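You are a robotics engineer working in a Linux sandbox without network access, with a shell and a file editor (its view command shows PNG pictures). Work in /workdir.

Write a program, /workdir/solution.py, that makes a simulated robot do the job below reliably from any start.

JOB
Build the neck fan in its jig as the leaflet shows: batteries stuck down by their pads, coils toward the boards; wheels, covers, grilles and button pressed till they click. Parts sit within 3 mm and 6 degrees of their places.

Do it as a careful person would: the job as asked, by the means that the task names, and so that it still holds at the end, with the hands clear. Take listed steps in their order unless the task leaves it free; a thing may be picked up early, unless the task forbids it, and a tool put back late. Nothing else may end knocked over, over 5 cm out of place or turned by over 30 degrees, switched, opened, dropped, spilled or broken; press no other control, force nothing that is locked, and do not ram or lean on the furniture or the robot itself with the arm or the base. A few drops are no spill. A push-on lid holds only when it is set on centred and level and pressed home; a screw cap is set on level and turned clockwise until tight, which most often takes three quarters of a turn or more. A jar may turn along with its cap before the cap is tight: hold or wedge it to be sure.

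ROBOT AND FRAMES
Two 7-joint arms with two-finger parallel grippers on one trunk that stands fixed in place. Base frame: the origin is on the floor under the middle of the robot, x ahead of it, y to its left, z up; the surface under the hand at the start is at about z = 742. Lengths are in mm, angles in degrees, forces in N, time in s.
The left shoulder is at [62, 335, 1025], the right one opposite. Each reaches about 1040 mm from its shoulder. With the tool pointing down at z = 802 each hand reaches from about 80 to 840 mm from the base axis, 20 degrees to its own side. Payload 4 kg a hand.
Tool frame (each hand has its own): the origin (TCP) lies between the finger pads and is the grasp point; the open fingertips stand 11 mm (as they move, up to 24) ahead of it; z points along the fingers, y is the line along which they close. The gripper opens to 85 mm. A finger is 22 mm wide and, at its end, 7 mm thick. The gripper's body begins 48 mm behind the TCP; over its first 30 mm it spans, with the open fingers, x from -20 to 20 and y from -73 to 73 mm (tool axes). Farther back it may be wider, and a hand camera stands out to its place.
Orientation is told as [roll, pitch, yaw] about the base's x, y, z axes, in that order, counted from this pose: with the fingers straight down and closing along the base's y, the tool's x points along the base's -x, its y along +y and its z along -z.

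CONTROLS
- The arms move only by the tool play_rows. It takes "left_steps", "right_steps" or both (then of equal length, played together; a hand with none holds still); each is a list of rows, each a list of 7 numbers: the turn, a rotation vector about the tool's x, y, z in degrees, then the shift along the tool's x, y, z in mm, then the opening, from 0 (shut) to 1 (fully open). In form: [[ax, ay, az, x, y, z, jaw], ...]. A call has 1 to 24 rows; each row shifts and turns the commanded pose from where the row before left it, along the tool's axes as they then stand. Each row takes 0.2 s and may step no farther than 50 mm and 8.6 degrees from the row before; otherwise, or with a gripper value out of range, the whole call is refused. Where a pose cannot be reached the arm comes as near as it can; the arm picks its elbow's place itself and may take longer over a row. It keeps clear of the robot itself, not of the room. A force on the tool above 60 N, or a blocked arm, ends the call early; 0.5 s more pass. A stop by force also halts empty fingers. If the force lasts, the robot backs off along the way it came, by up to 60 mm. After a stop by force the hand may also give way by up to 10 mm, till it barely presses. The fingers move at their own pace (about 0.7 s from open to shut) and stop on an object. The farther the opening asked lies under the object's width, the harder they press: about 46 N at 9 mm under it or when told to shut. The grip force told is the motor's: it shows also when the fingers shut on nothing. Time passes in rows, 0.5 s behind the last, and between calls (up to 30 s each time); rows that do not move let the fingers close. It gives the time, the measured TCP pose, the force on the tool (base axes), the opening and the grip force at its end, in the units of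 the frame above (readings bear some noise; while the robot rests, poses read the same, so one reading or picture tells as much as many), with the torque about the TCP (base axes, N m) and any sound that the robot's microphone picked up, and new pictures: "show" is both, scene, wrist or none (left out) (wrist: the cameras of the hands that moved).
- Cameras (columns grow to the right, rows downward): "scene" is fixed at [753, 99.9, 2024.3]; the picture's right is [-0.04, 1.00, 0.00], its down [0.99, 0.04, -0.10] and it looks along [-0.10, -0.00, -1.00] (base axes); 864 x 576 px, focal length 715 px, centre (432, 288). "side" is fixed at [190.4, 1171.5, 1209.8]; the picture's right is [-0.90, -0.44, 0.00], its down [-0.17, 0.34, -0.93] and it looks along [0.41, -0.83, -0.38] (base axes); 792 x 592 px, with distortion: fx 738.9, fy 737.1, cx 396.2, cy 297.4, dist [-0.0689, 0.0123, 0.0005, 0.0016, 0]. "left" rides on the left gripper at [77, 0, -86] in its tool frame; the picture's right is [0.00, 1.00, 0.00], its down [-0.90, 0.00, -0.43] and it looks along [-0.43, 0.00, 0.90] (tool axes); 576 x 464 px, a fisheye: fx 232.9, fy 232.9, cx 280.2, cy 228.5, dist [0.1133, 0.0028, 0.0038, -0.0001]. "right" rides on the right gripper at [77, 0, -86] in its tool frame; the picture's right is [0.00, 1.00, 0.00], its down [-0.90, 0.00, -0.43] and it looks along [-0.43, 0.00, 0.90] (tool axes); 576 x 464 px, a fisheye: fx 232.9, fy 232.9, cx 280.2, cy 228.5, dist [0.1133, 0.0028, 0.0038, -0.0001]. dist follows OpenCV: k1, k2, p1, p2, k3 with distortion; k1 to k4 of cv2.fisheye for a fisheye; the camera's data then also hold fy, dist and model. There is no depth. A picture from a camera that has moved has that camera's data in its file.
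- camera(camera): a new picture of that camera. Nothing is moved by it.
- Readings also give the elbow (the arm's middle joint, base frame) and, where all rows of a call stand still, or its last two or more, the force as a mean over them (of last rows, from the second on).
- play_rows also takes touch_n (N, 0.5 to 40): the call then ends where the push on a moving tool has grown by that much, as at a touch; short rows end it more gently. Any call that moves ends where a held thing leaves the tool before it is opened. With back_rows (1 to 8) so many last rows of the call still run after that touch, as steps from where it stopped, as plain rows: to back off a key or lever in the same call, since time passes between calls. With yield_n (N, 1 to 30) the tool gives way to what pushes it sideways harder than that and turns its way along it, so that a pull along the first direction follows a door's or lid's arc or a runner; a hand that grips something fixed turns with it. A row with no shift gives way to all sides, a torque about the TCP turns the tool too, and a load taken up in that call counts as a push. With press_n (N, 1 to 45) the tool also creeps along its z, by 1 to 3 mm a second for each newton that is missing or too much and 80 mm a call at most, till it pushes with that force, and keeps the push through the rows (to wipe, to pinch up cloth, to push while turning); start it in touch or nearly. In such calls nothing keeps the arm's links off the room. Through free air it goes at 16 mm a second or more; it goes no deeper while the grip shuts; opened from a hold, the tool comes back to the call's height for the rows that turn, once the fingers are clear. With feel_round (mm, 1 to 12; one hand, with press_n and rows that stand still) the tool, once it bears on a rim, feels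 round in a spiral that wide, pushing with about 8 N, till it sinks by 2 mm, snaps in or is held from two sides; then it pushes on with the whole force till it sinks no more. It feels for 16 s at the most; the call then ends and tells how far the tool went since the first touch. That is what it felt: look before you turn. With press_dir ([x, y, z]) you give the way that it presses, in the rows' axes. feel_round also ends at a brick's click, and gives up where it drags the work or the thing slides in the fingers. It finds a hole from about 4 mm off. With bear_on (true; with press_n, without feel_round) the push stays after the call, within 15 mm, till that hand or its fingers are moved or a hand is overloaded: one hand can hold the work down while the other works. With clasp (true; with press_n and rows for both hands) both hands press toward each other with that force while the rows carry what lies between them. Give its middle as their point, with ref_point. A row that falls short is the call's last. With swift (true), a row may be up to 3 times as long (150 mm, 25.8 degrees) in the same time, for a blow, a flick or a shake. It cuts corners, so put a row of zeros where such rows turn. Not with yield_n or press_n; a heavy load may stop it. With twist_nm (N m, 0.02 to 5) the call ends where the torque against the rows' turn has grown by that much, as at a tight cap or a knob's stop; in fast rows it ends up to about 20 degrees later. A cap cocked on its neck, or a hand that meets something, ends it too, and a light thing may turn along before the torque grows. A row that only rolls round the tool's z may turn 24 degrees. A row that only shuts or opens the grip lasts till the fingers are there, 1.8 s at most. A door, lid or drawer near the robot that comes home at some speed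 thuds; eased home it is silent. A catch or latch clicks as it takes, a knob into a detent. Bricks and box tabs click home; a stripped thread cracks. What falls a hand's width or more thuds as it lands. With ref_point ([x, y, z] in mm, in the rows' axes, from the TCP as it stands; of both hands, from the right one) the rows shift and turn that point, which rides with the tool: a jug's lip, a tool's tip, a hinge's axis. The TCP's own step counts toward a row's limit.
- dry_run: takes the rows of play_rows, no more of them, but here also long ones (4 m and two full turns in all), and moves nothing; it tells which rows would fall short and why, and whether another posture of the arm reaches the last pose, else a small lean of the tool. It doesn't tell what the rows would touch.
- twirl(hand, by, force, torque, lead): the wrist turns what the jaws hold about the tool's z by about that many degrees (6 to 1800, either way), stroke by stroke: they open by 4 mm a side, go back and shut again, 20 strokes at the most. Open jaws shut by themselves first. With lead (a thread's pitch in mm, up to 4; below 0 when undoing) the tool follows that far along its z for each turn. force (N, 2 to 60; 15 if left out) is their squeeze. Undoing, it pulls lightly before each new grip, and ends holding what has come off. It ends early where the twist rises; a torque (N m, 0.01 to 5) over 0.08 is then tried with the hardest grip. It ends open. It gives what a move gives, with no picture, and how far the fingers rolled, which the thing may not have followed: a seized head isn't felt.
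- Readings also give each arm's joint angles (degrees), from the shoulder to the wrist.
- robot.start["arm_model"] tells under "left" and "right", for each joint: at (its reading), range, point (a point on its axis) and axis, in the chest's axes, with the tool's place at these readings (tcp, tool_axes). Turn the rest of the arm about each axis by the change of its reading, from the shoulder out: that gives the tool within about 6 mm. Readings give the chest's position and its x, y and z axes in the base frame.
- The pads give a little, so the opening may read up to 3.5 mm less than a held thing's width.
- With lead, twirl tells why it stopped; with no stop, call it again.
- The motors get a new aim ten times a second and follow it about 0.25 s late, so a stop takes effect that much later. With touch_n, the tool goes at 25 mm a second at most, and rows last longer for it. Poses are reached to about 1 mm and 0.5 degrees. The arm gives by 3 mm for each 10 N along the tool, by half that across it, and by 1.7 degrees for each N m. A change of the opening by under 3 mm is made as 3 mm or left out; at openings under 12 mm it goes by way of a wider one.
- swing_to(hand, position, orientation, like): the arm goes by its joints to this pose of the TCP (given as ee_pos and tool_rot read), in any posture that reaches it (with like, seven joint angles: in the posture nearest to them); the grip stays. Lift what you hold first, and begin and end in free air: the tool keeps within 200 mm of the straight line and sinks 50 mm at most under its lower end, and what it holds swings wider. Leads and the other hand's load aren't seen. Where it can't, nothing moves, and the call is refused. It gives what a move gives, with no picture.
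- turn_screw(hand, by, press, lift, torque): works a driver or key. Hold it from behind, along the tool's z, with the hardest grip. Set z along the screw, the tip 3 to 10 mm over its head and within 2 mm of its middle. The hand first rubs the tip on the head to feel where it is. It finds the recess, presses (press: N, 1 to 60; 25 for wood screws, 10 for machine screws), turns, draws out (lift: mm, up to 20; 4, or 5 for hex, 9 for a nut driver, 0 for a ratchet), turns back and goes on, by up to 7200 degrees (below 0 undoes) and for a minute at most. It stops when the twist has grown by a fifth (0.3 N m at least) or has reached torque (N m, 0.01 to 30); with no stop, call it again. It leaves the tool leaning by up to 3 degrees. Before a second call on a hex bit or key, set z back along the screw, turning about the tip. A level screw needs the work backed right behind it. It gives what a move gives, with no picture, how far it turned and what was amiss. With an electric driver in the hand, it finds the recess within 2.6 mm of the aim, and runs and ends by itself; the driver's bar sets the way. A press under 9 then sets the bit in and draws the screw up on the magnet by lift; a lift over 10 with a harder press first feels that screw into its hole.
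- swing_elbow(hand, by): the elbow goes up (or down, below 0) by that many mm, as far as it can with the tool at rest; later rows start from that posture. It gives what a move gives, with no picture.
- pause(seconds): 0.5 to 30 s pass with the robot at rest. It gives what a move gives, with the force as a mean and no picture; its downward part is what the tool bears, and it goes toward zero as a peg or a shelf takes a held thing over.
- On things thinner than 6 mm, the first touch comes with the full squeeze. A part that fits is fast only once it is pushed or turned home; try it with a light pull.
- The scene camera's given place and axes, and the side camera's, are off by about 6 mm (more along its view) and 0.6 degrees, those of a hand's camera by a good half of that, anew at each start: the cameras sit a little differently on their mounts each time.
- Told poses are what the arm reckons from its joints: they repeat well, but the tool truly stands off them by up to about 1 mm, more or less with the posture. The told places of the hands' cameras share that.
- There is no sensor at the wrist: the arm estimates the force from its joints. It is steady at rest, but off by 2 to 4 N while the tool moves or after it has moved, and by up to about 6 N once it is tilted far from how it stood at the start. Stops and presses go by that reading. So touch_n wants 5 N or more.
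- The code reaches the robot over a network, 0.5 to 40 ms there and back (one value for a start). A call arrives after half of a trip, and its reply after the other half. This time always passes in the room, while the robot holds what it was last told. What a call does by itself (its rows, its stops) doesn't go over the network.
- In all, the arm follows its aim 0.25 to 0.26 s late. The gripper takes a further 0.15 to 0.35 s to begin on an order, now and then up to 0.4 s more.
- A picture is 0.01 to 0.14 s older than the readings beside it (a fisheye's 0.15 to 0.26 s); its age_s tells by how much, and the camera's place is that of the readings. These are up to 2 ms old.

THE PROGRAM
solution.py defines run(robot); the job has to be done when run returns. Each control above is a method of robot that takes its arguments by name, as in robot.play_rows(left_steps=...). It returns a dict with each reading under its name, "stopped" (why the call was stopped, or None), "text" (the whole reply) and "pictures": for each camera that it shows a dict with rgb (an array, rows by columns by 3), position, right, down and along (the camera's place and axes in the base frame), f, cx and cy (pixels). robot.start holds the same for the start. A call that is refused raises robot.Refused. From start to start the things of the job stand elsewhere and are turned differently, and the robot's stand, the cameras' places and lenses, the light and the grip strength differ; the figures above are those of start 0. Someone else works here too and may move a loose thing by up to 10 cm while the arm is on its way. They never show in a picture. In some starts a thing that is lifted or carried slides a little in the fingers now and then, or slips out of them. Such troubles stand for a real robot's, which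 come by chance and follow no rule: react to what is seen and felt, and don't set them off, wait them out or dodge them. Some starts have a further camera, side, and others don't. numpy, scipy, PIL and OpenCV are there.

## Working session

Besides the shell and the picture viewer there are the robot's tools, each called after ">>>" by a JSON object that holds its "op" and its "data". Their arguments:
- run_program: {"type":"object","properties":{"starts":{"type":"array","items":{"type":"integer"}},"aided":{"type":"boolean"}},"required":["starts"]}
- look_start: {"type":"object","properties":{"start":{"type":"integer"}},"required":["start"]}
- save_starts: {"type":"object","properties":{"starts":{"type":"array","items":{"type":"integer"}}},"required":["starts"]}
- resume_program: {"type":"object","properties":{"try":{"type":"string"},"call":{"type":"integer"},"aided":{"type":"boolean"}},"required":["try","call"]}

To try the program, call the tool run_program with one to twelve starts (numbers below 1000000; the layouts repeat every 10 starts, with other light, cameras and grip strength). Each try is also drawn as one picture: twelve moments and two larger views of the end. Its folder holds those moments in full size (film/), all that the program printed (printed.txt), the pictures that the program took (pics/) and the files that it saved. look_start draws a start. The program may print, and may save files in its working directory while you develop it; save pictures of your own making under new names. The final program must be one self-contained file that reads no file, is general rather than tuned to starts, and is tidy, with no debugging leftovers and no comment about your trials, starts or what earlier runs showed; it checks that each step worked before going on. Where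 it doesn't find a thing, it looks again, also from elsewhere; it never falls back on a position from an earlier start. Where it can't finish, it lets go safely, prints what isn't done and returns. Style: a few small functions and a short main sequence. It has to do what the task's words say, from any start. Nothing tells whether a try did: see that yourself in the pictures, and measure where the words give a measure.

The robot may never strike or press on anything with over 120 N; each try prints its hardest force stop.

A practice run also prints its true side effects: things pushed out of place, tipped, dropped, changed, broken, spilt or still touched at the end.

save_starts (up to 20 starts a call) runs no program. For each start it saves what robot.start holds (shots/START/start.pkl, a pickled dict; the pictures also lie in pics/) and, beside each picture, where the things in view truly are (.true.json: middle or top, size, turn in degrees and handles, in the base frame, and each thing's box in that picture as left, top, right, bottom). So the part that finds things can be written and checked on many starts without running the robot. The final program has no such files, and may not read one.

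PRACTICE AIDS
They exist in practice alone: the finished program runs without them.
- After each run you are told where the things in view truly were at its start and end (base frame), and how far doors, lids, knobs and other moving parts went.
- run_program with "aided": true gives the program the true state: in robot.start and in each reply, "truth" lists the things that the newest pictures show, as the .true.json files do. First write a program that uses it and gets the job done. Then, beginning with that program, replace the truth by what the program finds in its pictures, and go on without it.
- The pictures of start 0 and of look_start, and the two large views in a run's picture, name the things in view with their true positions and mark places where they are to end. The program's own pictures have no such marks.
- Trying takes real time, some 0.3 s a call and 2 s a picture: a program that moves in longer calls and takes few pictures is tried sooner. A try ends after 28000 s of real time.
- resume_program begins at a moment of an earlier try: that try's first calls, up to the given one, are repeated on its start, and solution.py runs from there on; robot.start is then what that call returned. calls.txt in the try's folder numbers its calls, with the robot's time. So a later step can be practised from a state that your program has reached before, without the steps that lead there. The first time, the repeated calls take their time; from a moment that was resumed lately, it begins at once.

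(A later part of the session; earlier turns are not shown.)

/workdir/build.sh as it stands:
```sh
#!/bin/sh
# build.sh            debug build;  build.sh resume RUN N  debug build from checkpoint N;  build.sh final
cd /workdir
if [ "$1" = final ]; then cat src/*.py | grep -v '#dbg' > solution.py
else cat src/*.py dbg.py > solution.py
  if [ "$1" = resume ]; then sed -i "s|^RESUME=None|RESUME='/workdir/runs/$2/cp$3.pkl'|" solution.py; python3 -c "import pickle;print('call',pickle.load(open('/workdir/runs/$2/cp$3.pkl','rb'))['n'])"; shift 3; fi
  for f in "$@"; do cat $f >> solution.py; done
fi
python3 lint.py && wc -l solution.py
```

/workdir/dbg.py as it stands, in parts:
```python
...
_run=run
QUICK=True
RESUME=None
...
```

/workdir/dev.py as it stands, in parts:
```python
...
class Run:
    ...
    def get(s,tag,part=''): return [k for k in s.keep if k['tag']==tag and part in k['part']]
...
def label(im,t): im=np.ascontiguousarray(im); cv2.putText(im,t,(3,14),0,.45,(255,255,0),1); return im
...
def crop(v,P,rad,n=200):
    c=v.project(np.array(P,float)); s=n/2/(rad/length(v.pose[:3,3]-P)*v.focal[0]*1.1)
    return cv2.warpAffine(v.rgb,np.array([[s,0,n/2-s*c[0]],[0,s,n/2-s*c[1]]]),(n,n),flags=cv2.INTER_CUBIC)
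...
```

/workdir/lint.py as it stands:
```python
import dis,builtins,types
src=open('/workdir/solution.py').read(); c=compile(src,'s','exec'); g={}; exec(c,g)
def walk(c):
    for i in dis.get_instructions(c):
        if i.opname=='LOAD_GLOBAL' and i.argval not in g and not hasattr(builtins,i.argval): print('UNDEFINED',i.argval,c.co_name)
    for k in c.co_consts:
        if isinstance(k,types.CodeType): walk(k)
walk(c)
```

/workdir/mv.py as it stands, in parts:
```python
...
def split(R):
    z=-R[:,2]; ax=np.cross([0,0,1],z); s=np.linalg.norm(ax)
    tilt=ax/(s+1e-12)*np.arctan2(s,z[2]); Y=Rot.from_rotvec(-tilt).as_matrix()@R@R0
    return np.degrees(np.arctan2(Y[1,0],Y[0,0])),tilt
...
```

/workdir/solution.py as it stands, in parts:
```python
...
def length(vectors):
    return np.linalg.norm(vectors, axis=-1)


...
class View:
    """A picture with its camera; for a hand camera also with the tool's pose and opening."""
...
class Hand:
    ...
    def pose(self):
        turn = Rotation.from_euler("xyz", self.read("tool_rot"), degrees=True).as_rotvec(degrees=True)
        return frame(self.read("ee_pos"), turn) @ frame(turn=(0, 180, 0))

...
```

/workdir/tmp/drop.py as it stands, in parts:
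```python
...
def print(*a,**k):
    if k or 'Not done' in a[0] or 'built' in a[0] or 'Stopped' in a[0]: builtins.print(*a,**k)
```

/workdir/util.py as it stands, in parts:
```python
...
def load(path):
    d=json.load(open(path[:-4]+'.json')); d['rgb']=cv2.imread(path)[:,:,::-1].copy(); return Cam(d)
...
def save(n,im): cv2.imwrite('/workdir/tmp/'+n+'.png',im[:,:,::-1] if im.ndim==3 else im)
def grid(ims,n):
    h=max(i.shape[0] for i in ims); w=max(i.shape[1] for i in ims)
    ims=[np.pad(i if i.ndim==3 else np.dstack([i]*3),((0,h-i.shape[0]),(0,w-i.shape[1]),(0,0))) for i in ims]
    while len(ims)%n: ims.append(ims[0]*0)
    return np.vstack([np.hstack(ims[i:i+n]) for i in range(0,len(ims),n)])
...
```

>>> {"op": "run_program", "data": {"starts": [80,81,82,83,84,85,86,87,88,89], "aided": false}}

```text
start 80: the program ran to its end; ended at 1925 s after 1151 calls; force stops 0; side effects: none; picture: runs/040_start80/film.png
truly, at the start (base frame, mm): left bare shell middle [642.0, 320.0, 744.0], turned -84.0 degrees; blower motor middle [472.0, 174.0, 740.0], turned 168.0 degrees; window plate middle [697.0, 605.0, 738.0], turned -142.0 degrees; padded battery middle [870.0, -160.0, 743.0], turned 140.0 degrees; charging board middle [853.0, 471.0, 738.0], turned -64.0 degrees; right bare shell middle [710.0, -54.0, 744.0], turned -84.0 degrees; blower motor middle [744.0, -303.0, 740.0], turned 34.0 degrees; window plate middle [596.0, -311.0, 738.0], turned 4.0 degrees; padded battery middle [707.0, -377.0, 743.0], turned 131.0 degrees; control board middle [735.0, -243.0, 738.0], turned -55.0 degrees; neck band middle [575.0, 408.0, 739.0], turned -163.0 degrees; blower wheel middle [594.0, 691.0, 739.0], turned -60.0 degrees; left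 shell cover middle [352.0, 285.0, 740.0], turned -170.0 degrees; blue intake grille middle [712.0, 412.0, 737.0], turned -76.0 degrees; blower wheel middle [958.0, -305.0, 739.0], turned 148.0 degrees; right shell cover middle [699.0, -154.0, 742.0], turned -89.0 degrees
truly, at the end (base frame, mm): left bare shell middle [649.0, 200.0, 756.0], turned -84.0 degrees; blower motor middle [579.0, 199.0, 754.0], turned -171.0 degrees; window plate middle [579.0, 199.0, 769.0], turned -174.0 degrees; padded battery middle [646.0, 206.0, 757.0], turned 5.0 degrees; charging board middle [703.0, 209.0, 760.0], turned -84.0 degrees; right bare shell middle [664.0, 62.0, 756.0], turned -84.0 degrees; blower motor middle [595.0, 50.0, 754.0], turned 39.0 degrees; window plate middle [595.0, 50.0, 769.0], turned 5.0 degrees; padded battery middle [663.0, 56.0, 757.0], turned 5.0 degrees; control board middle [719.0, 65.0, 760.0], turned -84.0 degrees; neck band middle [758.0, 143.0, 757.0], turned -83.0 degrees; blower wheel middle [579.0, 199.0, 757.0], turned -84.0 degrees; left shell cover middle [649.0, 200.0, 771.0], turned -84.0 degrees; blue intake grille middle [579.0, 199.0, 780.0], turned -71.0 degrees; blower wheel middle [595.0, 50.0, 757.0], turned 151.0 degrees; right shell cover middle [664.0, 62.0, 772.0], turned -84.0 degrees
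The neck fan is built.

start 81: the program ran to its end; ended at 1853 s after 1129 calls; force stops 0; side effects: none; picture: runs/040_start81/film.png
truly, at the start (base frame, mm): left bare shell middle [418.0, 155.0, 746.0], turned -158.0 degrees; blower motor middle [579.0, 688.0, 741.0], turned -60.0 degrees; window plate middle [677.0, 533.0, 739.0], turned -22.0 degrees; padded battery middle [760.0, -316.0, 745.0], turned -157.0 degrees; charging board middle [658.0, 428.0, 739.0], turned -59.0 degrees; right bare shell middle [615.0, 27.0, 746.0], turned -89.0 degrees; blower motor middle [423.0, 14.0, 741.0], turned 44.0 degrees; window plate middle [809.0, -296.0, 739.0], turned 10.0 degrees; padded battery middle [500.0, -133.0, 744.0], turned -85.0 degrees; control board middle [681.0, -251.0, 739.0], turned -76.0 degrees; neck band middle [808.0, 689.0, 741.0], turned -9.0 degrees; blower wheel middle [526.0, 468.0, 741.0], turned -76.0 degrees; left shell cover middle [408.0, 411.0, 742.0], turned 20.0 degrees; blue intake grille middle [577.0, 627.0, 739.0], turned 14.0 degrees; blower wheel middle [600.0, -181.0, 741.0], turned 53.0 degrees; right shell cover middle [649.0, -66.0, 744.0], turned -85.0 degrees
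truly, at the end (base frame, mm): left bare shell middle [616.0, 280.0, 758.0], turned -88.0 degrees; blower motor middle [547.0, 283.0, 755.0], turned -90.0 degrees; window plate middle [546.0, 283.0, 771.0], turned -87.0 degrees; padded battery middle [614.0, 286.0, 758.0], turned 2.0 degrees; charging board middle [671.0, 284.0, 761.0], turned -87.0 degrees; right bare shell middle [620.0, 141.0, 758.0], turned -88.0 degrees; blower motor middle [550.0, 133.0, 755.0], turned 91.0 degrees; window plate middle [551.0, 133.0, 771.0], turned 2.0 degrees; padded battery middle [619.0, 135.0, 758.0], turned 2.0 degrees; control board middle [675.0, 140.0, 761.0], turned -88.0 degrees; neck band middle [720.0, 213.0, 759.0], turned -89.0 degrees; blower wheel middle [547.0, 283.0, 759.0], turned -92.0 degrees; left shell cover middle [616.0, 280.0, 772.0], turned -88.0 degrees; blue intake grille middle [546.0, 283.0, 781.0], turned -14.0 degrees; blower wheel middle [550.0, 133.0, 759.0], turned 36.0 degrees; right shell cover middle [620.0, 141.0, 774.0], turned -88.0 degrees
The neck fan is built.

start 82: the program ran to its end; ended at 1850 s after 1111 calls; force stops 0; side effects: none; picture: runs/040_start82/film.png
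truly, at the start (base frame, mm): left bare shell middle [651.0, 231.0, 756.0], turned -91.0 degrees; blower motor middle [380.0, 192.0, 752.0], turned 41.0 degrees; window plate middle [514.0, 421.0, 750.0], turned -79.0 degrees; padded battery middle [783.0, -432.0, 755.0], turned 64.0 degrees; charging board middle [812.0, 367.0, 750.0], turned 115.0 degrees; right bare shell middle [405.0, 48.0, 756.0], turned -166.0 degrees; blower motor middle [628.0, -125.0, 752.0], turned -77.0 degrees; window plate middle [716.0, -142.0, 750.0], turned 160.0 degrees; padded battery middle [628.0, -384.0, 755.0], turned 78.0 degrees; control board middle [874.0, -197.0, 750.0], turned -147.0 degrees; neck band middle [801.0, 494.0, 751.0], turned -87.0 degrees; blower wheel middle [890.0, 331.0, 751.0], turned 62.0 degrees; left shell cover middle [663.0, 335.0, 752.0], turned -86.0 degrees; blue intake grille middle [587.0, 442.0, 749.0], turned -15.0 degrees; blower wheel middle [462.0, -340.0, 751.0], turned 139.0 degrees; right shell cover middle [434.0, -206.0, 754.0], turned 116.0 degrees
truly, at the end (base frame, mm): left bare shell middle [620.0, 118.0, 768.0], turned -93.0 degrees; blower motor middle [552.0, 127.0, 766.0], turned -21.0 degrees; window plate middle [552.0, 126.0, 781.0], turned -94.0 degrees; padded battery middle [611.0, -27.0, 769.0], turned -2.0 degrees; charging board middle [675.0, 118.0, 772.0], turned -93.0 degrees; right bare shell middle [613.0, -22.0, 768.0], turned -93.0 degrees; blower motor middle [544.0, -23.0, 766.0], turned -94.0 degrees; window plate middle [543.0, -24.0, 781.0], turned 177.0 degrees; padded battery middle [619.0, 123.0, 769.0], turned -3.0 degrees; control board middle [667.0, -28.0, 772.0], turned -93.0 degrees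; neck band middle [719.0, 43.0, 769.0], turned -93.0 degrees; left shell cover middle [620.0, 118.0, 782.0], turned -93.0 degrees; blue intake grille middle [551.0, 127.0, 791.0], turned -32.0 degrees; blower wheel middle [544.0, -23.0, 769.0], turned 141.0 degrees; right shell cover middle [613.0, -22.0, 784.0], turned -93.0 degrees; red intake grille middle [544.0, -24.0, 791.0], turned -113.0 degrees
left shell: it is no longer where it was
The neck fan is built.

start 83: the program ran to its end; ended at 2171 s after 1292 calls; force stops 0; side effects: none; picture: runs/040_start83/film.png
truly, at the start (base frame, mm): left bare shell middle [476.0, 27.0, 756.0], turned -171.0 degrees; blower motor middle [627.0, 367.0, 752.0], turned 133.0 degrees; window plate middle [522.0, 430.0, 750.0], turned 82.0 degrees; padded battery middle [668.0, -307.0, 755.0], turned 59.0 degrees; charging board middle [655.0, 103.0, 750.0], turned -35.0 degrees; right bare shell middle [388.0, -191.0, 756.0], turned 0.0 degrees; blower motor middle [606.0, -471.0, 752.0], turned -168.0 degrees; window plate middle [695.0, -529.0, 750.0], turned -178.0 degrees; padded battery middle [738.0, -215.0, 761.0], turned 91.0 degrees; control board middle [731.0, -315.0, 750.0], turned 169.0 degrees; neck band middle [717.0, 252.0, 751.0], turned -174.0 degrees; blower wheel middle [690.0, 471.0, 751.0], turned 141.0 degrees; left shell cover middle [481.0, 257.0, 752.0], turned -102.0 degrees; blue intake grille middle [932.0, 283.0, 749.0], turned 26.0 degrees; blower wheel middle [815.0, -329.0, 751.0], turned -97.0 degrees; right shell cover middle [391.0, -434.0, 754.0], turned -30.0 degrees
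truly, at the end (base frame, mm): left bare shell middle [634.0, 0.0, 768.0], turned -87.0 degrees; blower motor middle [564.0, 2.0, 766.0], turned 135.0 degrees; window plate middle [564.0, 2.0, 781.0], turned 4.0 degrees; padded battery middle [640.0, -144.0, 769.0], turned 3.0 degrees; charging board middle [689.0, 6.0, 772.0], turned -87.0 degrees; right bare shell middle [641.0, -139.0, 768.0], turned -87.0 degrees; blower motor middle [572.0, -148.0, 766.0], turned -149.0 degrees; window plate middle [572.0, -148.0, 781.0], turned -177.0 degrees; padded battery middle [632.0, 6.0, 769.0], turned 3.0 degrees; control board middle [696.0, -138.0, 772.0], turned -87.0 degrees; neck band middle [739.0, -64.0, 769.0], turned -87.0 degrees; blower wheel middle [564.0, 2.0, 769.0], turned 128.0 degrees; left shell cover middle [633.0, 0.0, 783.0], turned -87.0 degrees; blue intake grille middle [564.0, 2.0, 792.0], turned -30.0 degrees; blower wheel middle [572.0, -148.0, 769.0], turned -152.0 degrees; right shell cover middle [641.0, -139.0, 784.0], turned -87.0 degrees
right shell: it slipped out of the fingers
left shell: it does not go into its seat
right wheel: it slipped out of the fingers
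left board: it slipped out of the fingers
right button: it slipped out of the fingers
right grille: it slipped out of the fingers
The neck fan is built.

start 84: the program ran to its end; ended at 2304 s after 1339 calls; force stops 1, the hardest at 60 N; side effects: none; picture: runs/040_start84/film.png
truly, at the start (base frame, mm): left bare shell middle [693.0, 178.0, 760.0], turned -105.0 degrees; blower motor middle [718.0, 533.0, 756.0], turned 18.0 degrees; window plate middle [498.0, 222.0, 754.0], turned -76.0 degrees; padded battery middle [549.0, -388.0, 759.0], turned 94.0 degrees; charging board middle [849.0, 156.0, 754.0], turned -44.0 degrees; right bare shell middle [447.0, -157.0, 760.0], turned -42.0 degrees; blower motor middle [612.0, -443.0, 756.0], turned 6.0 degrees; window plate middle [630.0, -333.0, 754.0], turned -86.0 degrees; padded battery middle [701.0, -329.0, 759.0], turned -101.0 degrees; control board middle [659.0, -402.0, 754.0], turned -71.0 degrees; neck band middle [844.0, 429.0, 755.0], turned -46.0 degrees; blower wheel middle [371.0, 201.0, 755.0], turned 24.0 degrees; left shell cover middle [752.0, 292.0, 756.0], turned -97.0 degrees; blue intake grille middle [642.0, 422.0, 753.0], turned -158.0 degrees; blower wheel middle [517.0, -494.0, 755.0], turned 31.0 degrees; right shell cover middle [695.0, -200.0, 758.0], turned 62.0 degrees
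truly, at the end (base frame, mm): left bare shell middle [656.0, 52.0, 772.0], turned -93.0 degrees; blower motor middle [587.0, 62.0, 770.0], turned 0.0 degrees; window plate middle [586.0, 61.0, 785.0], turned -92.0 degrees; padded battery middle [645.0, -92.0, 773.0], turned -3.0 degrees; charging board middle [711.0, 52.0, 776.0], turned -93.0 degrees; right bare shell middle [648.0, -87.0, 772.0], turned -93.0 degrees; blower motor middle [578.0, -89.0, 770.0], turned 18.0 degrees; window plate middle [578.0, -89.0, 785.0], turned -93.0 degrees; padded battery middle [654.0, 58.0, 773.0], turned -3.0 degrees; control board middle [702.0, -92.0, 776.0], turned -92.0 degrees; neck band middle [754.0, -23.0, 773.0], turned -93.0 degrees; blower wheel middle [587.0, 62.0, 773.0], turned -38.0 degrees; left shell cover middle [656.0, 52.0, 787.0], turned -93.0 degrees; blue intake grille middle [642.0, 422.0, 753.0], turned -158.0 degrees; blower wheel middle [578.0, -89.0, 773.0], turned 40.0 degrees; right shell cover middle [648.0, -87.0, 788.0], turned -93.0 degrees
left shell: it slid in the fingers
right button: it slipped out of the fingers
right button: it slipped out of the fingers
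right button: it slipped out of the fingers
right button: stopped in row 1 (right hand): the force on the tool passed its limit at 60 N (the readings are from after the stop); the commanded pose is now the measured one
right button: the fingers did not get hold of it
Stopped: the right button could not be built in.
Not done: right button, right grille, left grille

start 85: the program ran to its end; ended at 1946 s after 1148 calls; force stops 0; side effects: none; picture: runs/040_start85/film.png
truly, at the start (base frame, mm): left bare shell middle [393.0, 328.0, 756.0], turned 94.0 degrees; blower motor middle [660.0, 410.0, 752.0], turned -39.0 degrees; window plate middle [813.0, 596.0, 750.0], turned -64.0 degrees; padded battery middle [442.0, -212.0, 755.0], turned -149.0 degrees; charging board middle [324.0, 549.0, 750.0], turned -62.0 degrees; right bare shell middle [590.0, -28.0, 756.0], turned -90.0 degrees; blower motor middle [489.0, -223.0, 752.0], turned -57.0 degrees; window plate middle [299.0, -28.0, 750.0], turned -62.0 degrees; padded battery middle [726.0, -63.0, 755.0], turned 101.0 degrees; control board middle [690.0, -301.0, 750.0], turned -54.0 degrees; neck band middle [797.0, 409.0, 751.0], turned -41.0 degrees; blower wheel middle [512.0, 677.0, 751.0], turned 132.0 degrees; left shell cover middle [466.0, 467.0, 752.0], turned 106.0 degrees; blue intake grille middle [735.0, 540.0, 749.0], turned 156.0 degrees; blower wheel middle [620.0, -198.0, 751.0], turned -91.0 degrees; right shell cover middle [590.0, -116.0, 754.0], turned -90.0 degrees
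truly, at the end (base frame, mm): left bare shell middle [583.0, 230.0, 768.0], turned -89.0 degrees; blower motor middle [513.0, 234.0, 766.0], turned -52.0 degrees; window plate middle [513.0, 235.0, 781.0], turned -179.0 degrees; padded battery middle [581.0, 86.0, 769.0], turned 0.0 degrees; charging board middle [637.0, 234.0, 772.0], turned -91.0 degrees; right bare shell middle [583.0, 91.0, 768.0], turned -90.0 degrees; blower motor middle [513.0, 86.0, 766.0], turned -42.0 degrees; window plate middle [513.0, 85.0, 781.0], turned 1.0 degrees; padded battery middle [580.0, 236.0, 769.0], turned 0.0 degrees; control board middle [637.0, 88.0, 772.0], turned -90.0 degrees; neck band middle [685.0, 161.0, 769.0], turned -90.0 degrees; blower wheel middle [513.0, 234.0, 769.0], turned 88.0 degrees; left shell cover middle [583.0, 230.0, 783.0], turned -89.0 degrees; blue intake grille middle [513.0, 235.0, 792.0], turned 141.0 degrees; blower wheel middle [513.0, 86.0, 769.0], turned -109.0 degrees; right shell cover middle [583.0, 91.0, 784.0], turned -90.0 degrees
The neck fan is built.

start 86: the program ran to its end; ended at 2062 s after 1223 calls; force stops 0; side effects: none; picture: runs/040_start86/film.png
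truly, at the start (base frame, mm): left bare shell middle [377.0, 143.0, 759.0], turned -173.0 degrees; blower motor middle [607.0, 438.0, 754.0], turned -70.0 degrees; window plate middle [495.0, 473.0, 752.0], turned -122.0 degrees; padded battery middle [577.0, -294.0, 757.0], turned -53.0 degrees; charging board middle [616.0, 625.0, 752.0], turned 22.0 degrees; right bare shell middle [618.0, 8.0, 759.0], turned -94.0 degrees; blower motor middle [748.0, -39.0, 754.0], turned -152.0 degrees; window plate middle [584.0, -187.0, 752.0], turned -174.0 degrees; padded battery middle [695.0, -341.0, 757.0], turned -39.0 degrees; control board middle [662.0, -167.0, 752.0], turned -150.0 degrees; neck band middle [870.0, 635.0, 754.0], turned -24.0 degrees; blower wheel middle [514.0, 688.0, 754.0], turned -16.0 degrees; left shell cover middle [389.0, 585.0, 755.0], turned -75.0 degrees; blue intake grille middle [758.0, 562.0, 752.0], turned -173.0 degrees; blower wheel middle [557.0, -116.0, 754.0], turned -164.0 degrees; right shell cover middle [396.0, -126.0, 757.0], turned -38.0 degrees
truly, at the end (base frame, mm): left bare shell middle [609.0, 266.0, 771.0], turned -89.0 degrees; blower motor middle [539.0, 270.0, 768.0], turned -84.0 degrees; window plate middle [539.0, 270.0, 784.0], turned -89.0 degrees; padded battery middle [607.0, 271.0, 771.0], turned 1.0 degrees; charging board middle [663.0, 270.0, 774.0], turned -89.0 degrees; right bare shell middle [612.0, 128.0, 771.0], turned -89.0 degrees; blower motor middle [542.0, 121.0, 768.0], turned 179.0 degrees; window plate middle [543.0, 121.0, 784.0], turned -179.0 degrees; padded battery middle [610.0, 122.0, 771.0], turned 1.0 degrees; control board middle [666.0, 126.0, 774.0], turned -89.0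 degrees; neck band middle [713.0, 199.0, 772.0], turned -88.0 degrees; blower wheel middle [539.0, 270.0, 771.0], turned -62.0 degrees; left shell cover middle [609.0, 266.0, 785.0], turned -89.0 degrees; blue intake grille middle [539.0, 270.0, 794.0], turned 172.0 degrees; blower wheel middle [542.0, 121.0, 771.0], turned -19.0 degrees; right shell cover middle [612.0, 128.0, 787.0], turned -89.0 degrees
right wheel: it slipped out of the fingers
left window plate: it is no longer where it was
left grille: it slipped out of the fingers
The neck fan is built.

start 87: the program ran to its end; ended at 866 s after 499 calls; force stops 0; side effects: none; picture: runs/040_start87/film.png
truly, at the start (base frame, mm): left bare shell middle [560.0, 189.0, 760.0], turned 100.0 degrees; blower motor middle [493.0, 486.0, 756.0], turned -47.0 degrees; window plate middle [641.0, 476.0, 754.0], turned 3.0 degrees; padded battery middle [466.0, -243.0, 759.0], turned -165.0 degrees; charging board middle [523.0, 422.0, 754.0], turned 10.0 degrees; right bare shell middle [499.0, -471.0, 760.0], turned -143.0 degrees; blower motor middle [825.0, -302.0, 756.0], turned 23.0 degrees; window plate middle [565.0, -323.0, 754.0], turned -100.0 degrees; padded battery middle [806.0, -484.0, 759.0], turned 108.0 degrees; control board middle [688.0, -434.0, 754.0], turned 110.0 degrees; neck band middle [905.0, 474.0, 755.0], turned -133.0 degrees; blower wheel middle [728.0, 276.0, 755.0], turned 109.0 degrees; left shell cover middle [580.0, 324.0, 756.0], turned -69.0 degrees; blue intake grille middle [765.0, 422.0, 753.0], turned -68.0 degrees; blower wheel middle [419.0, 48.0, 755.0], turned 110.0 degrees; right shell cover middle [702.0, -204.0, 758.0], turned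 157.0 degrees
truly, at the end (base frame, mm): left bare shell middle [621.0, 85.0, 772.0], turned -89.0 degrees; blower motor middle [553.0, 91.0, 770.0], turned -61.0 degrees; window plate middle [641.0, 476.0, 754.0], turned 3.0 degrees; padded battery middle [466.0, -243.0, 759.0], turned -165.0 degrees; charging board middle [523.0, 422.0, 754.0], turned 10.0 degrees; right bare shell middle [624.0, -53.0, 772.0], turned -89.0 degrees; blower motor middle [555.0, -61.0, 770.0], turned -36.0 degrees; window plate middle [565.0, -323.0, 754.0], turned -100.0 degrees; padded battery middle [806.0, -484.0, 759.0], turned 108.0 degrees; control board middle [688.0, -434.0, 754.0], turned 110.0 degrees; neck band middle [905.0, 474.0, 755.0], turned -133.0 degrees; blower wheel middle [728.0, 276.0, 755.0], turned 109.0 degrees; left shell cover middle [580.0, 324.0, 756.0], turned -69.0 degrees; blue intake grille middle [765.0, 422.0, 753.0], turned -68.0 degrees; blower wheel middle [419.0, 48.0, 755.0], turned 110.0 degrees; right shell cover middle [702.0, -204.0, 758.0], turned 157.0 degrees
left shell: it is no longer where it was
Stopped: the left motor is nowhere to be seen the right way up.
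Not done: left motor, right wheel, left wheel, right window plate, left window plate, right battery, left battery, right board, left board, neck band, right cover, left cover, right button, right grille, left grille

start 88: the program ran to its end; ended at 1911 s after 1142 calls; force stops 0; side effects: none; picture: runs/040_start88/film.png
truly, at the start (base frame, mm): left bare shell middle [412.0, 214.0, 758.0], turned 167.0 degrees; blower motor middle [540.0, 548.0, 754.0], turned -108.0 degrees; window plate middle [838.0, 455.0, 752.0], turned 57.0 degrees; padded battery middle [605.0, 112.0, 769.0], turned -92.0 degrees; charging board middle [657.0, 359.0, 752.0], turned 48.0 degrees; right bare shell middle [537.0, -120.0, 758.0], turned -77.0 degrees; blower motor middle [548.0, -281.0, 754.0], turned 165.0 degrees; window plate middle [963.0, -139.0, 752.0], turned -104.0 degrees; padded battery middle [835.0, -305.0, 757.0], turned 165.0 degrees; control board middle [646.0, -242.0, 752.0], turned 158.0 degrees; neck band middle [695.0, 626.0, 753.0], turned -135.0 degrees; blower wheel middle [439.0, 523.0, 753.0], turned -60.0 degrees; left shell cover middle [596.0, 448.0, 754.0], turned -78.0 degrees; blue intake grille middle [754.0, 417.0, 751.0], turned 45.0 degrees; blower wheel middle [537.0, -356.0, 753.0], turned 25.0 degrees; right shell cover middle [769.0, -142.0, 756.0], turned 101.0 degrees
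truly, at the end (base frame, mm): left bare shell middle [619.0, 211.0, 770.0], turned -84.0 degrees; blower motor middle [549.0, 210.0, 768.0], turned -132.0 degrees; window plate middle [549.0, 210.0, 783.0], turned 95.0 degrees; padded battery middle [617.0, 217.0, 771.0], turned 6.0 degrees; charging board middle [674.0, 220.0, 774.0], turned -85.0 degrees; right bare shell middle [633.0, 73.0, 770.0], turned -84.0 degrees; blower motor middle [565.0, 60.0, 768.0], turned 170.0 degrees; window plate middle [564.0, 61.0, 783.0], turned -84.0 degrees; padded battery middle [631.0, 68.0, 771.0], turned 6.0 degrees; control board middle [687.0, 75.0, 774.0], turned -84.0 degrees; neck band middle [727.0, 152.0, 771.0], turned -85.0 degrees; blower wheel middle [549.0, 210.0, 771.0], turned -84.0 degrees; left shell cover middle [619.0, 211.0, 785.0], turned -84.0 degrees; blue intake grille middle [550.0, 210.0, 794.0], turned 50.0 degrees; blower wheel middle [565.0, 60.0, 771.0], turned 34.0 degrees; right shell cover middle [633.0, 73.0, 786.0], turned -85.0 degrees
right grille: it slipped out of the fingers
The neck fan is built.

start 89: the program ran to its end; ended at 2437 s after 1371 calls; force stops 0; side effects: none; picture: runs/040_start89/film.png
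truly, at the start (base frame, mm): left bare shell middle [668.0, 287.0, 746.0], turned -89.0 degrees; blower motor middle [528.0, 406.0, 742.0], turned 20.0 degrees; window plate middle [633.0, 518.0, 740.0], turned -173.0 degrees; padded battery middle [540.0, -274.0, 745.0], turned 135.0 degrees; charging board middle [527.0, 278.0, 740.0], turned 153.0 degrees; right bare shell middle [741.0, -61.0, 746.0], turned -85.0 degrees; blower motor middle [557.0, -81.0, 742.0], turned 151.0 degrees; window plate middle [560.0, -397.0, 740.0], turned -30.0 degrees; padded battery middle [765.0, -366.0, 745.0], turned -107.0 degrees; control board middle [699.0, -327.0, 740.0], turned -131.0 degrees; neck band middle [830.0, 543.0, 741.0], turned 152.0 degrees; blower wheel middle [705.0, 593.0, 742.0], turned 6.0 degrees; left shell cover middle [713.0, 396.0, 743.0], turned -92.0 degrees; blue intake grille middle [477.0, 523.0, 740.0], turned -18.0 degrees; blower wheel middle [487.0, 32.0, 742.0], turned 85.0 degrees; right shell cover middle [683.0, -170.0, 744.0], turned -93.0 degrees
truly, at the end (base frame, mm): left bare shell middle [641.0, 174.0, 758.0], turned -85.0 degrees; blower motor middle [572.0, 173.0, 756.0], turned 10.0 degrees; window plate middle [571.0, 173.0, 772.0], turned -175.0 degrees; padded battery middle [639.0, 179.0, 759.0], turned 5.0 degrees; charging board middle [695.0, 182.0, 762.0], turned -84.0 degrees; right bare shell middle [654.0, 35.0, 758.0], turned -85.0 degrees; blower motor middle [585.0, 23.0, 756.0], turned 126.0 degrees; window plate middle [586.0, 23.0, 772.0], turned 4.0 degrees; padded battery middle [652.0, 29.0, 759.0], turned 5.0 degrees; control board middle [708.0, 37.0, 762.0], turned -85.0 degrees; neck band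 middle [749.0, 113.0, 759.0], turned -85.0 degrees; blower wheel middle [572.0, 173.0, 759.0], turned -2.0 degrees; left shell cover middle [641.0, 174.0, 773.0], turned -85.0 degrees; blue intake grille middle [572.0, 173.0, 782.0], turned -43.0 degrees; blower wheel middle [585.0, 23.0, 759.0], turned 117.0 degrees; right shell cover middle [654.0, 35.0, 775.0], turned -85.0 degrees
right shell: it slipped out of the fingers
left window plate: it slipped out of the fingers
right board: it slipped out of the fingers
The neck fan is built.
```

View /workdir/runs/040_start84/film.png

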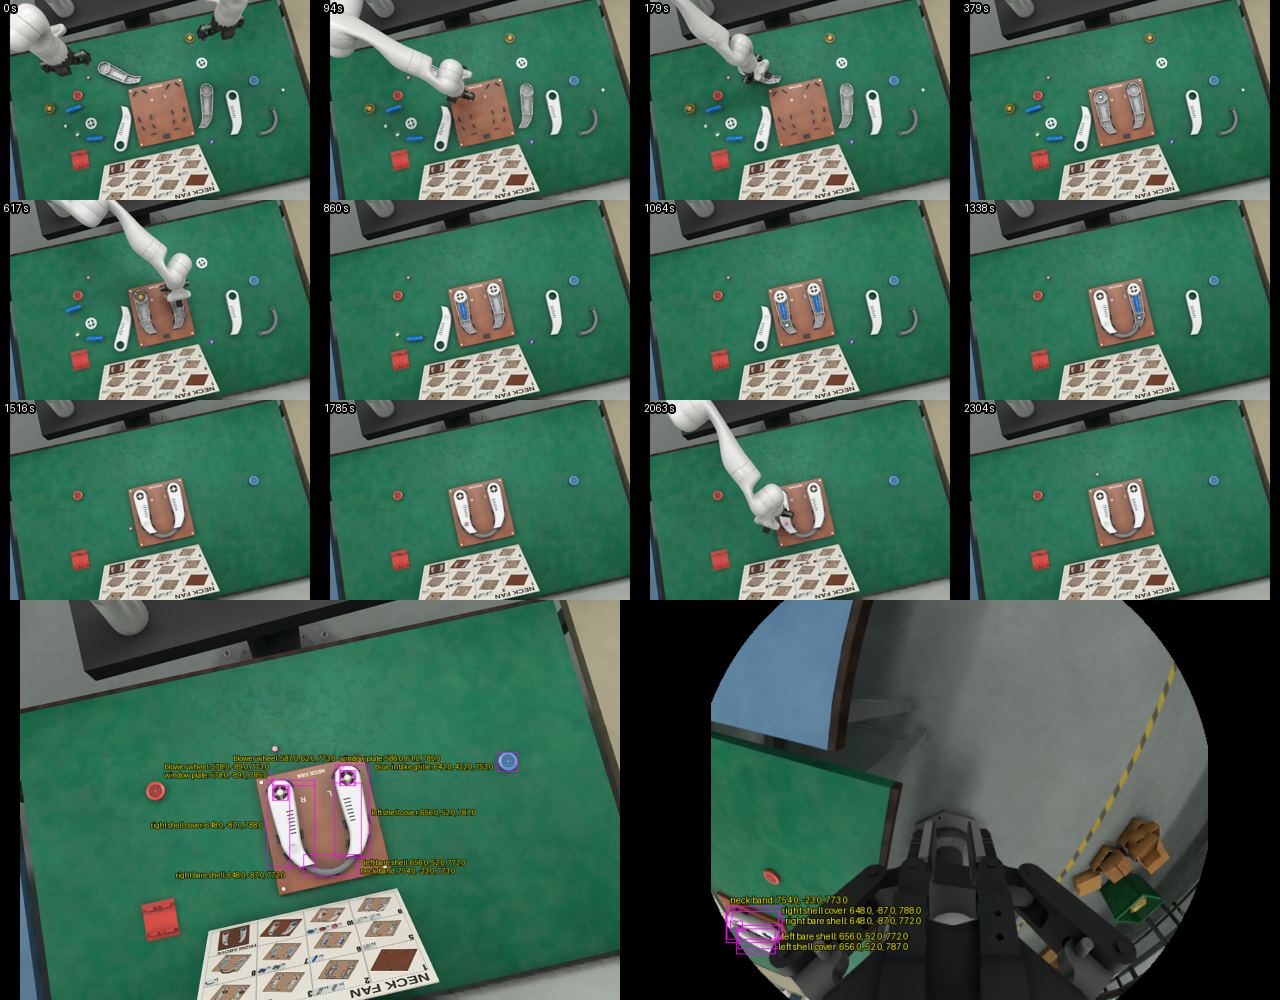

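```bash
cd /workdir; cat dev.py util.py | head -120; ls runs/040_start87/pics | head -8; ls runs/040_start87/pics | wc -l;  ls runs/040_start84/pics | wc -l; cat runs/040_start87/pics/$(ls runs/040_start87/pics | grep json | sed -n 10p) | head -c 1500
```

```text
import glob,pickle,json,sys
for f in sorted(glob.glob('/workdir/src/[a-y]*.py')): exec(compile(open(f).read(),f,'exec'))
import util
from scipy.optimize import least_squares
def soft(m,s): return np.sign(m)*np.sqrt(np.log1p((m/s)**2))*min(1,s/.7)
from util import save,grid
np.set_printoptions(suppress=True,linewidth=200,precision=2)
def toolpose(l):
    T=np.eye(4); T[:3,3],T[:3,:3]=l['pose']; return T
def views13():
    L=pickle.load(open('/workdir/runs/004_start13/log.pkl','rb')); X=pickle.load(open('/workdir/tmp/cal13.pkl','rb'))
    return [View(L[0]['pic'])]+[View(l['pic'],frame(X[l['hand']][:3],X[l['hand']][3:]),toolpose(l),85) for l in L[1:]]
def show(v,items,n=400,margin=15):
    px=[visible_contour(e,p,v)[1] for e,p in items]; al=np.vstack(px)
    if not len(al): return np.zeros((n,n,3),np.uint8)
    c=(al.min(0)+al.max(0))/2; s=n/((al.max(0)-al.min(0)).max()+2*margin)
    A=np.array([[s,0,n/2-s*c[0]],[0,s,n/2-s*c[1]]]); im=cv2.warpAffine(v.rgb,A,(n,n),flags=cv2.INTER_CUBIC)
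    for p,col in zip(px,[(255,0,255),(0,255,255),(255,255,0)]*9):
        for q in p: cv2.circle(im,tuple(np.round((A[:,:2]@q+A[:,2])*8).astype(int)),5,col,-1,cv2.LINE_AA,3)
    return im
def six(T): return np.r_[T[:3,3],turn_of(flat(yaw=-yaw_of(T))@T)[:2],yaw_of(T)]
def refine(groups,V,pose,shift=True):
    for gi,g in enumerate(groups):
        def mod(x):
            e=g.copy(); e[:,:3]+=e[:,3:6]*x[0]; e[:,2]+=(x[1]+x[2])/2 if g[0,6] else x[1]; e[:,6]+=(x[2]-x[1])/2 if g[0,6] else 0; e[:,7]+=x[2] if g[0,7] else 0; e[:,:2]+=x[3:5]*shift; return e
        x=np.zeros(5)
        for reach in (4,3,2):
            M=[(v,v.sees(apply(pose,contour(mod(x),pose,v)[0])),match(mod(x),pose,v,reach)) for v in V]
            def res(x,raw=False):
                r=[];w=[]
                for v,s,m in M:
                    m.points=contour(mod(x),pose,v)[0][s]; r.append(m.misses(pose)); w.append(m.weights*(length(apply(pose,g[s,:3])-v.pose[:3,3])<190))
                r,w=np.concatenate(r),np.concatenate(w)
                return (r,w) if raw else np.r_[w*soft(r,reach/4),x*.3]
            x=least_squares(res,x,max_nfev=12).x
        r,w=res(x,True); print(f'  g{gi} at',g[0,:3],'dn,dzb,dzt,dx,dy',x,'med',np.median(abs(r[w>0])).round(2),'w',w[w>0].mean().round(2))

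def truepose(t):
    n=t['name']; P=flat(*t['centre'][:2],t['foot_top_z'][0],t['yaw']); s=1 if 'right' in n else -1
    if 'shell' in n: return P@flat(yaw=90)@flat(-69.4,-5.6*s)
    if 'band' in n: return P@flat(0,-19,0,90)
    if 'board' in n: return P@flat(yaw=90)
    if 'battery' in n: return P@flat(-1.5)
    return P
def logs(pat='007_*'):
    for f in sorted(glob.glob(f'/workdir/runs/{pat}/log.pkl')): yield f.split('/')[-2],pickle.load(open(f,'rb'))
def vw(l,mount=np.eye(4)): return View(l['pic'],mount,l.get('tool'),l.get('opening'))
def ortho(v,P,size,n):
    g=np.linspace(-size/2,size/2,n); X,Y=np.meshgrid(g,-g)
    return cv2.remap(v.rgb,v.project(apply(P,np.dstack([X,Y,0*X]))).astype(np.float32),None,cv2.INTER_CUBIC)
COL=dict(mat=(0,70,0),lime=(0,255,0),jig=(120,70,30),pale=(255,255,255),blue=(0,120,255),navy=(120,0,255),yellow=(255,255,0),red=(255,0,0))
def classes(ch):
    im=np.zeros(ch.bench.shape+(3,),np.uint8); im[~ch.bench]=60
    for k,c in COL.items(): im[ch.colours[k]>0]=c
    return im.transpose(1,0,2)[::-1,::-1].copy()
class Run:
    def __init__(s,name):
        s.dir=sorted(glob.glob('/workdir/runs/'+name))[-1]; D=pickle.load(open(s.dir+'/keep.pkl','rb')); s.keep,s.pics=D['keep'],D['pics']
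        s.files=sorted([f for f in glob.glob(s.dir+'/pics/*.png') if not f.split('/')[-1].startswith('000_')],key=lambda f:int(f.split('/')[-1].split('_')[0]))[-len(s.pics):]
        assert len(s.files)==len(s.pics),(len(s.files),len(s.pics))
    def pic(s,i): return dict(s.pics[i],rgb=cv2.imread(s.files[i])[:,:,::-1].copy())
    def views(s,k): return [View(s.pic(i),m,t,o) for i,m,t,o in k['views']]
    def get(s,tag,part=''): return [k for k in s.keep if k['tag']==tag and part in k['part']]
PT={p.title:p for p in PARTS}
def label(im,t): im=np.ascontiguousarray(im); cv2.putText(im,t,(3,14),0,.45,(255,255,0),1); return im
def showk(r,k,n=400,which=slice(None)):
    e=k['extra'] if k['tag']=='base' else PT[k['part']].edges
    return [label(show(v,[(e,k['pose'] if k['tag']!='held' else v.tool@inverse(k['views'][0][2])@k['pose'])],n),f"{k['tag']} {k['part']} {k['n']}") for v in r.views(k)[which]]
TN={'shell':'bare shell','cover':'shell cover','band':'band','plate':'plate'}
def truth_near(r,k,P):
    T=r.pics[k['views'][-1][0]].get('truth') or []; nm=k['part'].split()[-1]
    c=[(truepose(t),t) for t in T if TN.get(nm,nm) in t['name']]
    return min(c,key=lambda c:length((c[0]-P)[:3,3])) if c else (None,None)
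def log(*a): pass
def keep(*a): pass
def bench_at(run,n):
    C=pickle.load(open(f'/workdir/runs/{run}/cp{n}.pkl','rb')); b=Bench.__new__(Bench); vars(b).update(C['b']); b.built={p:C['built'][p.title] for p in PARTS if p.title in C['built']}
    b.hands=[Hand.__new__(Hand) for _ in 'lr']
    for h,d in zip(b.hands,C['hands']): vars(h).update(d)
    return b
def crop(v,P,rad,n=200):
    c=v.project(np.array(P,float)); s=n/2/(rad/length(v.pose[:3,3]-P)*v.focal[0]*1.1)
    return cv2.warpAffine(v.rgb,np.array([[s,0,n/2-s*c[0]],[0,s,n/2-s*c[1]]]),(n,n),flags=cv2.INTER_CUBIC)
def truth_of(r,k):
    nm=k['part'].split()[-1]; nm={'right grille':'red intake','left grille':'blue intake','right board':'control','left board':'charging'}.get(k['part'],nm)
    T=[t for i in k['views'][::-1] for t in (r.pics[i[0]]['truth'] or []) if nm in t['name']]
    return min(T,key=lambda t:length(t['centre']-k['pose'][:3,3])) if T else None
import json, glob, pickle
from geo import *
def load(path):
    d=json.load(open(path[:-4]+'.json')); d['rgb']=cv2.imread(path)[:,:,::-1].copy(); return Cam(d)
def warp(c,o,ex,ey,w,h,res):
    u,v=np.meshgrid(np.arange(w/res)*res,np.arange(h/res)*res)
    uv=c.proj(o+u[...,None]*ex+v[...,None]*ey).astype(np.float32)
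    return cv2.remap(c.rgb,uv[...,0],uv[...,1],cv2.INTER_CUBIC)
def save(n,im): cv2.imwrite('/workdir/tmp/'+n+'.png',im[:,:,::-1] if im.ndim==3 else im)
def grid(ims,n):
    h=max(i.shape[0] for i in ims); w=max(i.shape[1] for i in ims)
    ims=[np.pad(i if i.ndim==3 else np.dstack([i]*3),((0,h-i.shape[0]),(0,w-i.shape[1]),(0,0))) for i in ims]
    while len(ims)%n: ims.append(ims[0]*0)
    return np.vstack([np.hstack(ims[i:i+n]) for i in range(0,len(ims),n)])
def zoom(c,P,size,n=250):
    P=np.array(P,float); d=P-c.p; d/=np.linalg.norm(d)
    up=np.array([0,0,1.]) if abs(d[2])<.97 else -c.R[:,1]
    ex=np.cross(d,up); ex/=np.linalg.norm(ex); ey=np.cross(d,ex)
    return warp(c,P-(ex+ey)*size/2,ex,ey,size*.9999,size*.9999,size/n)
000_left.json
000_left.png
000_right.json
000_right.png
000_scene.json
000_scene.png
000_side.json
000_side.png
274
570
{"position": [595.8, 8.7, 924.5], "right": [0.2336, -0.9723, 0.0023], "down": [-0.8776, -0.2099, 0.4311], "along": [-0.4187, -0.1026, -0.9023], "f": 232.9, "cx": 280.2, "cy": 228.5, "fy": 232.9, "dist": [0.1133, 0.0028, 0.0038, -0.0001], "model": "fisheye", "age_s": 0.226}
```

```bash
cd /workdir && cp solution.py tmp/solution_040.py && sed -i 's/^QUICK=True/QUICK=False/' dbg.py && ./build.sh && python3 - <<'EOF'
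from dev import *
def pics(run):
    F=sorted([f for f in glob.glob(f'runs/{run}/pics/*.png')],key=lambda f:int(f.split('/')[-1].split('_')[0]))
    for f in F:
        try: d=json.load(open(f[:-4]+'.json'))
        except: continue
        if d.get('model')!='fisheye': continue
        d['rgb']=cv2.imread(f)[:,:,::-1].copy(); yield f.split('/')[-1],View(d)
P=np.array([553,91,772.])
ims=[label(crop(v,P,22,220),n) for n,v in pics('040_start87') if int(n[:3])>58 and length(v.pose[:3,3]-P)<190]
print(len(ims)); save('a',grid(ims[:24],6))
EOF
```

```text
1503 solution.py
13
```

View /workdir/tmp/a.png

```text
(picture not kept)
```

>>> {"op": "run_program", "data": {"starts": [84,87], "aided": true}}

```text
start 84: the program ran to its end; ended at 830 s after 482 calls; force stops 0; side effects: none; picture: runs/041_start84/film.png
truly, at the start (base frame, mm): left bare shell middle [693.0, 178.0, 760.0], turned -105.0 degrees; blower motor middle [718.0, 533.0, 756.0], turned 18.0 degrees; window plate middle [498.0, 222.0, 754.0], turned -76.0 degrees; padded battery middle [549.0, -388.0, 759.0], turned 94.0 degrees; charging board middle [849.0, 156.0, 754.0], turned -44.0 degrees; right bare shell middle [447.0, -157.0, 760.0], turned -42.0 degrees; blower motor middle [612.0, -443.0, 756.0], turned 6.0 degrees; window plate middle [630.0, -333.0, 754.0], turned -86.0 degrees; padded battery middle [701.0, -329.0, 759.0], turned -101.0 degrees; control board middle [659.0, -402.0, 754.0], turned -71.0 degrees; neck band middle [844.0, 429.0, 755.0], turned -46.0 degrees; blower wheel middle [371.0, 201.0, 755.0], turned 24.0 degrees; left shell cover middle [752.0, 292.0, 756.0], turned -97.0 degrees; blue intake grille middle [642.0, 422.0,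 753.0], turned -158.0 degrees; blower wheel middle [517.0, -494.0, 755.0], turned 31.0 degrees; right shell cover middle [695.0, -200.0, 758.0], turned 62.0 degrees
truly, at the end (base frame, mm): left bare shell middle [657.0, 52.0, 772.0], turned -93.0 degrees; blower motor middle [543.0, 72.0, 767.0], turned 69.0 degrees; window plate middle [498.0, 222.0, 754.0], turned -76.0 degrees; padded battery middle [549.0, -388.0, 759.0], turned 94.0 degrees; charging board middle [849.0, 156.0, 754.0], turned -44.0 degrees; right bare shell middle [648.0, -87.0, 772.0], turned -93.0 degrees; blower motor middle [579.0, -89.0, 770.0], turned 4.0 degrees; window plate middle [630.0, -333.0, 754.0], turned -86.0 degrees; padded battery middle [701.0, -329.0, 759.0], turned -101.0 degrees; control board middle [659.0, -402.0, 754.0], turned -71.0 degrees; neck band middle [844.0, 429.0, 755.0], turned -46.0 degrees; blower wheel middle [371.0, 201.0, 755.0], turned 24.0 degrees; left shell cover middle [752.0, 292.0, 756.0], turned -97.0 degrees; blue intake grille middle [642.0, 422.0, 753.0], turned -158.0 degrees; blower wheel middle [517.0, -494.0, 755.0], turned 31.0 degrees; right shell cover middle [695.0, -200.0, 758.0], turned 62.0 degrees
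right shell: it slid in the fingers
right shell: it slipped out of the fingers
left motor: it is no longer where it was
left motor: it slipped out of the fingers
left motor: it slipped out of the fingers
Stopped: the left motor is nowhere to be seen the right way up.
Not done: left motor, right wheel, left wheel, right window plate, left window plate, right battery, left battery, right board, left board, neck band, right cover, left cover, right button, right grille, left grille

start 87: the program ran to its end; ended at 2358 s after 1237 calls; force stops 0; side effects: none; picture: runs/041_start87/film.png
truly, at the start (base frame, mm): left bare shell middle [560.0, 189.0, 760.0], turned 100.0 degrees; blower motor middle [493.0, 486.0, 756.0], turned -47.0 degrees; window plate middle [641.0, 476.0, 754.0], turned 3.0 degrees; padded battery middle [466.0, -243.0, 759.0], turned -165.0 degrees; charging board middle [523.0, 422.0, 754.0], turned 10.0 degrees; right bare shell middle [499.0, -471.0, 760.0], turned -143.0 degrees; blower motor middle [825.0, -302.0, 756.0], turned 23.0 degrees; window plate middle [565.0, -323.0, 754.0], turned -100.0 degrees; padded battery middle [806.0, -484.0, 759.0], turned 108.0 degrees; control board middle [688.0, -434.0, 754.0], turned 110.0 degrees; neck band middle [905.0, 474.0, 755.0], turned -133.0 degrees; blower wheel middle [728.0, 276.0, 755.0], turned 109.0 degrees; left shell cover middle [580.0, 324.0, 756.0], turned -69.0 degrees; blue intake grille middle [765.0, 422.0, 753.0], turned -68.0 degrees; blower wheel middle [419.0, 48.0, 755.0], turned 110.0 degrees; right shell cover middle [702.0, -204.0, 758.0], turned 157.0 degrees
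truly, at the end (base frame, mm): left bare shell middle [620.0, 85.0, 772.0], turned -89.0 degrees; blower motor middle [551.0, 90.0, 770.0], turned -60.0 degrees; window plate middle [550.0, 90.0, 785.0], turned 1.0 degrees; padded battery middle [618.0, 91.0, 773.0], turned 1.0 degrees; charging board middle [675.0, 89.0, 776.0], turned -89.0 degrees; right bare shell middle [623.0, -53.0, 772.0], turned -89.0 degrees; blower motor middle [555.0, -60.0, 770.0], turned -36.0 degrees; window plate middle [554.0, -60.0, 785.0], turned -89.0 degrees; padded battery middle [622.0, -59.0, 773.0], turned 2.0 degrees; control board middle [678.0, -55.0, 776.0], turned -90.0 degrees; neck band middle [905.0, 474.0, 755.0], turned -133.0 degrees; blower wheel middle [551.0, 90.0, 773.0], turned 108.0 degrees; left shell cover middle [580.0, 324.0, 756.0], turned -69.0 degrees; blue intake grille middle [765.0, 422.0, 753.0], turned -68.0 degrees; blower wheel middle [555.0, -60.0, 773.0], turned 72.0 degrees; right shell cover middle [702.0, -204.0, 758.0], turned 157.0 degrees
left shell: it slid in the fingers
left window plate: it slipped out of the fingers
Stopped: the left board is nowhere to be seen the right way up.
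Not done: left board, neck band, right cover, left cover, right button, right grille, left grille
```

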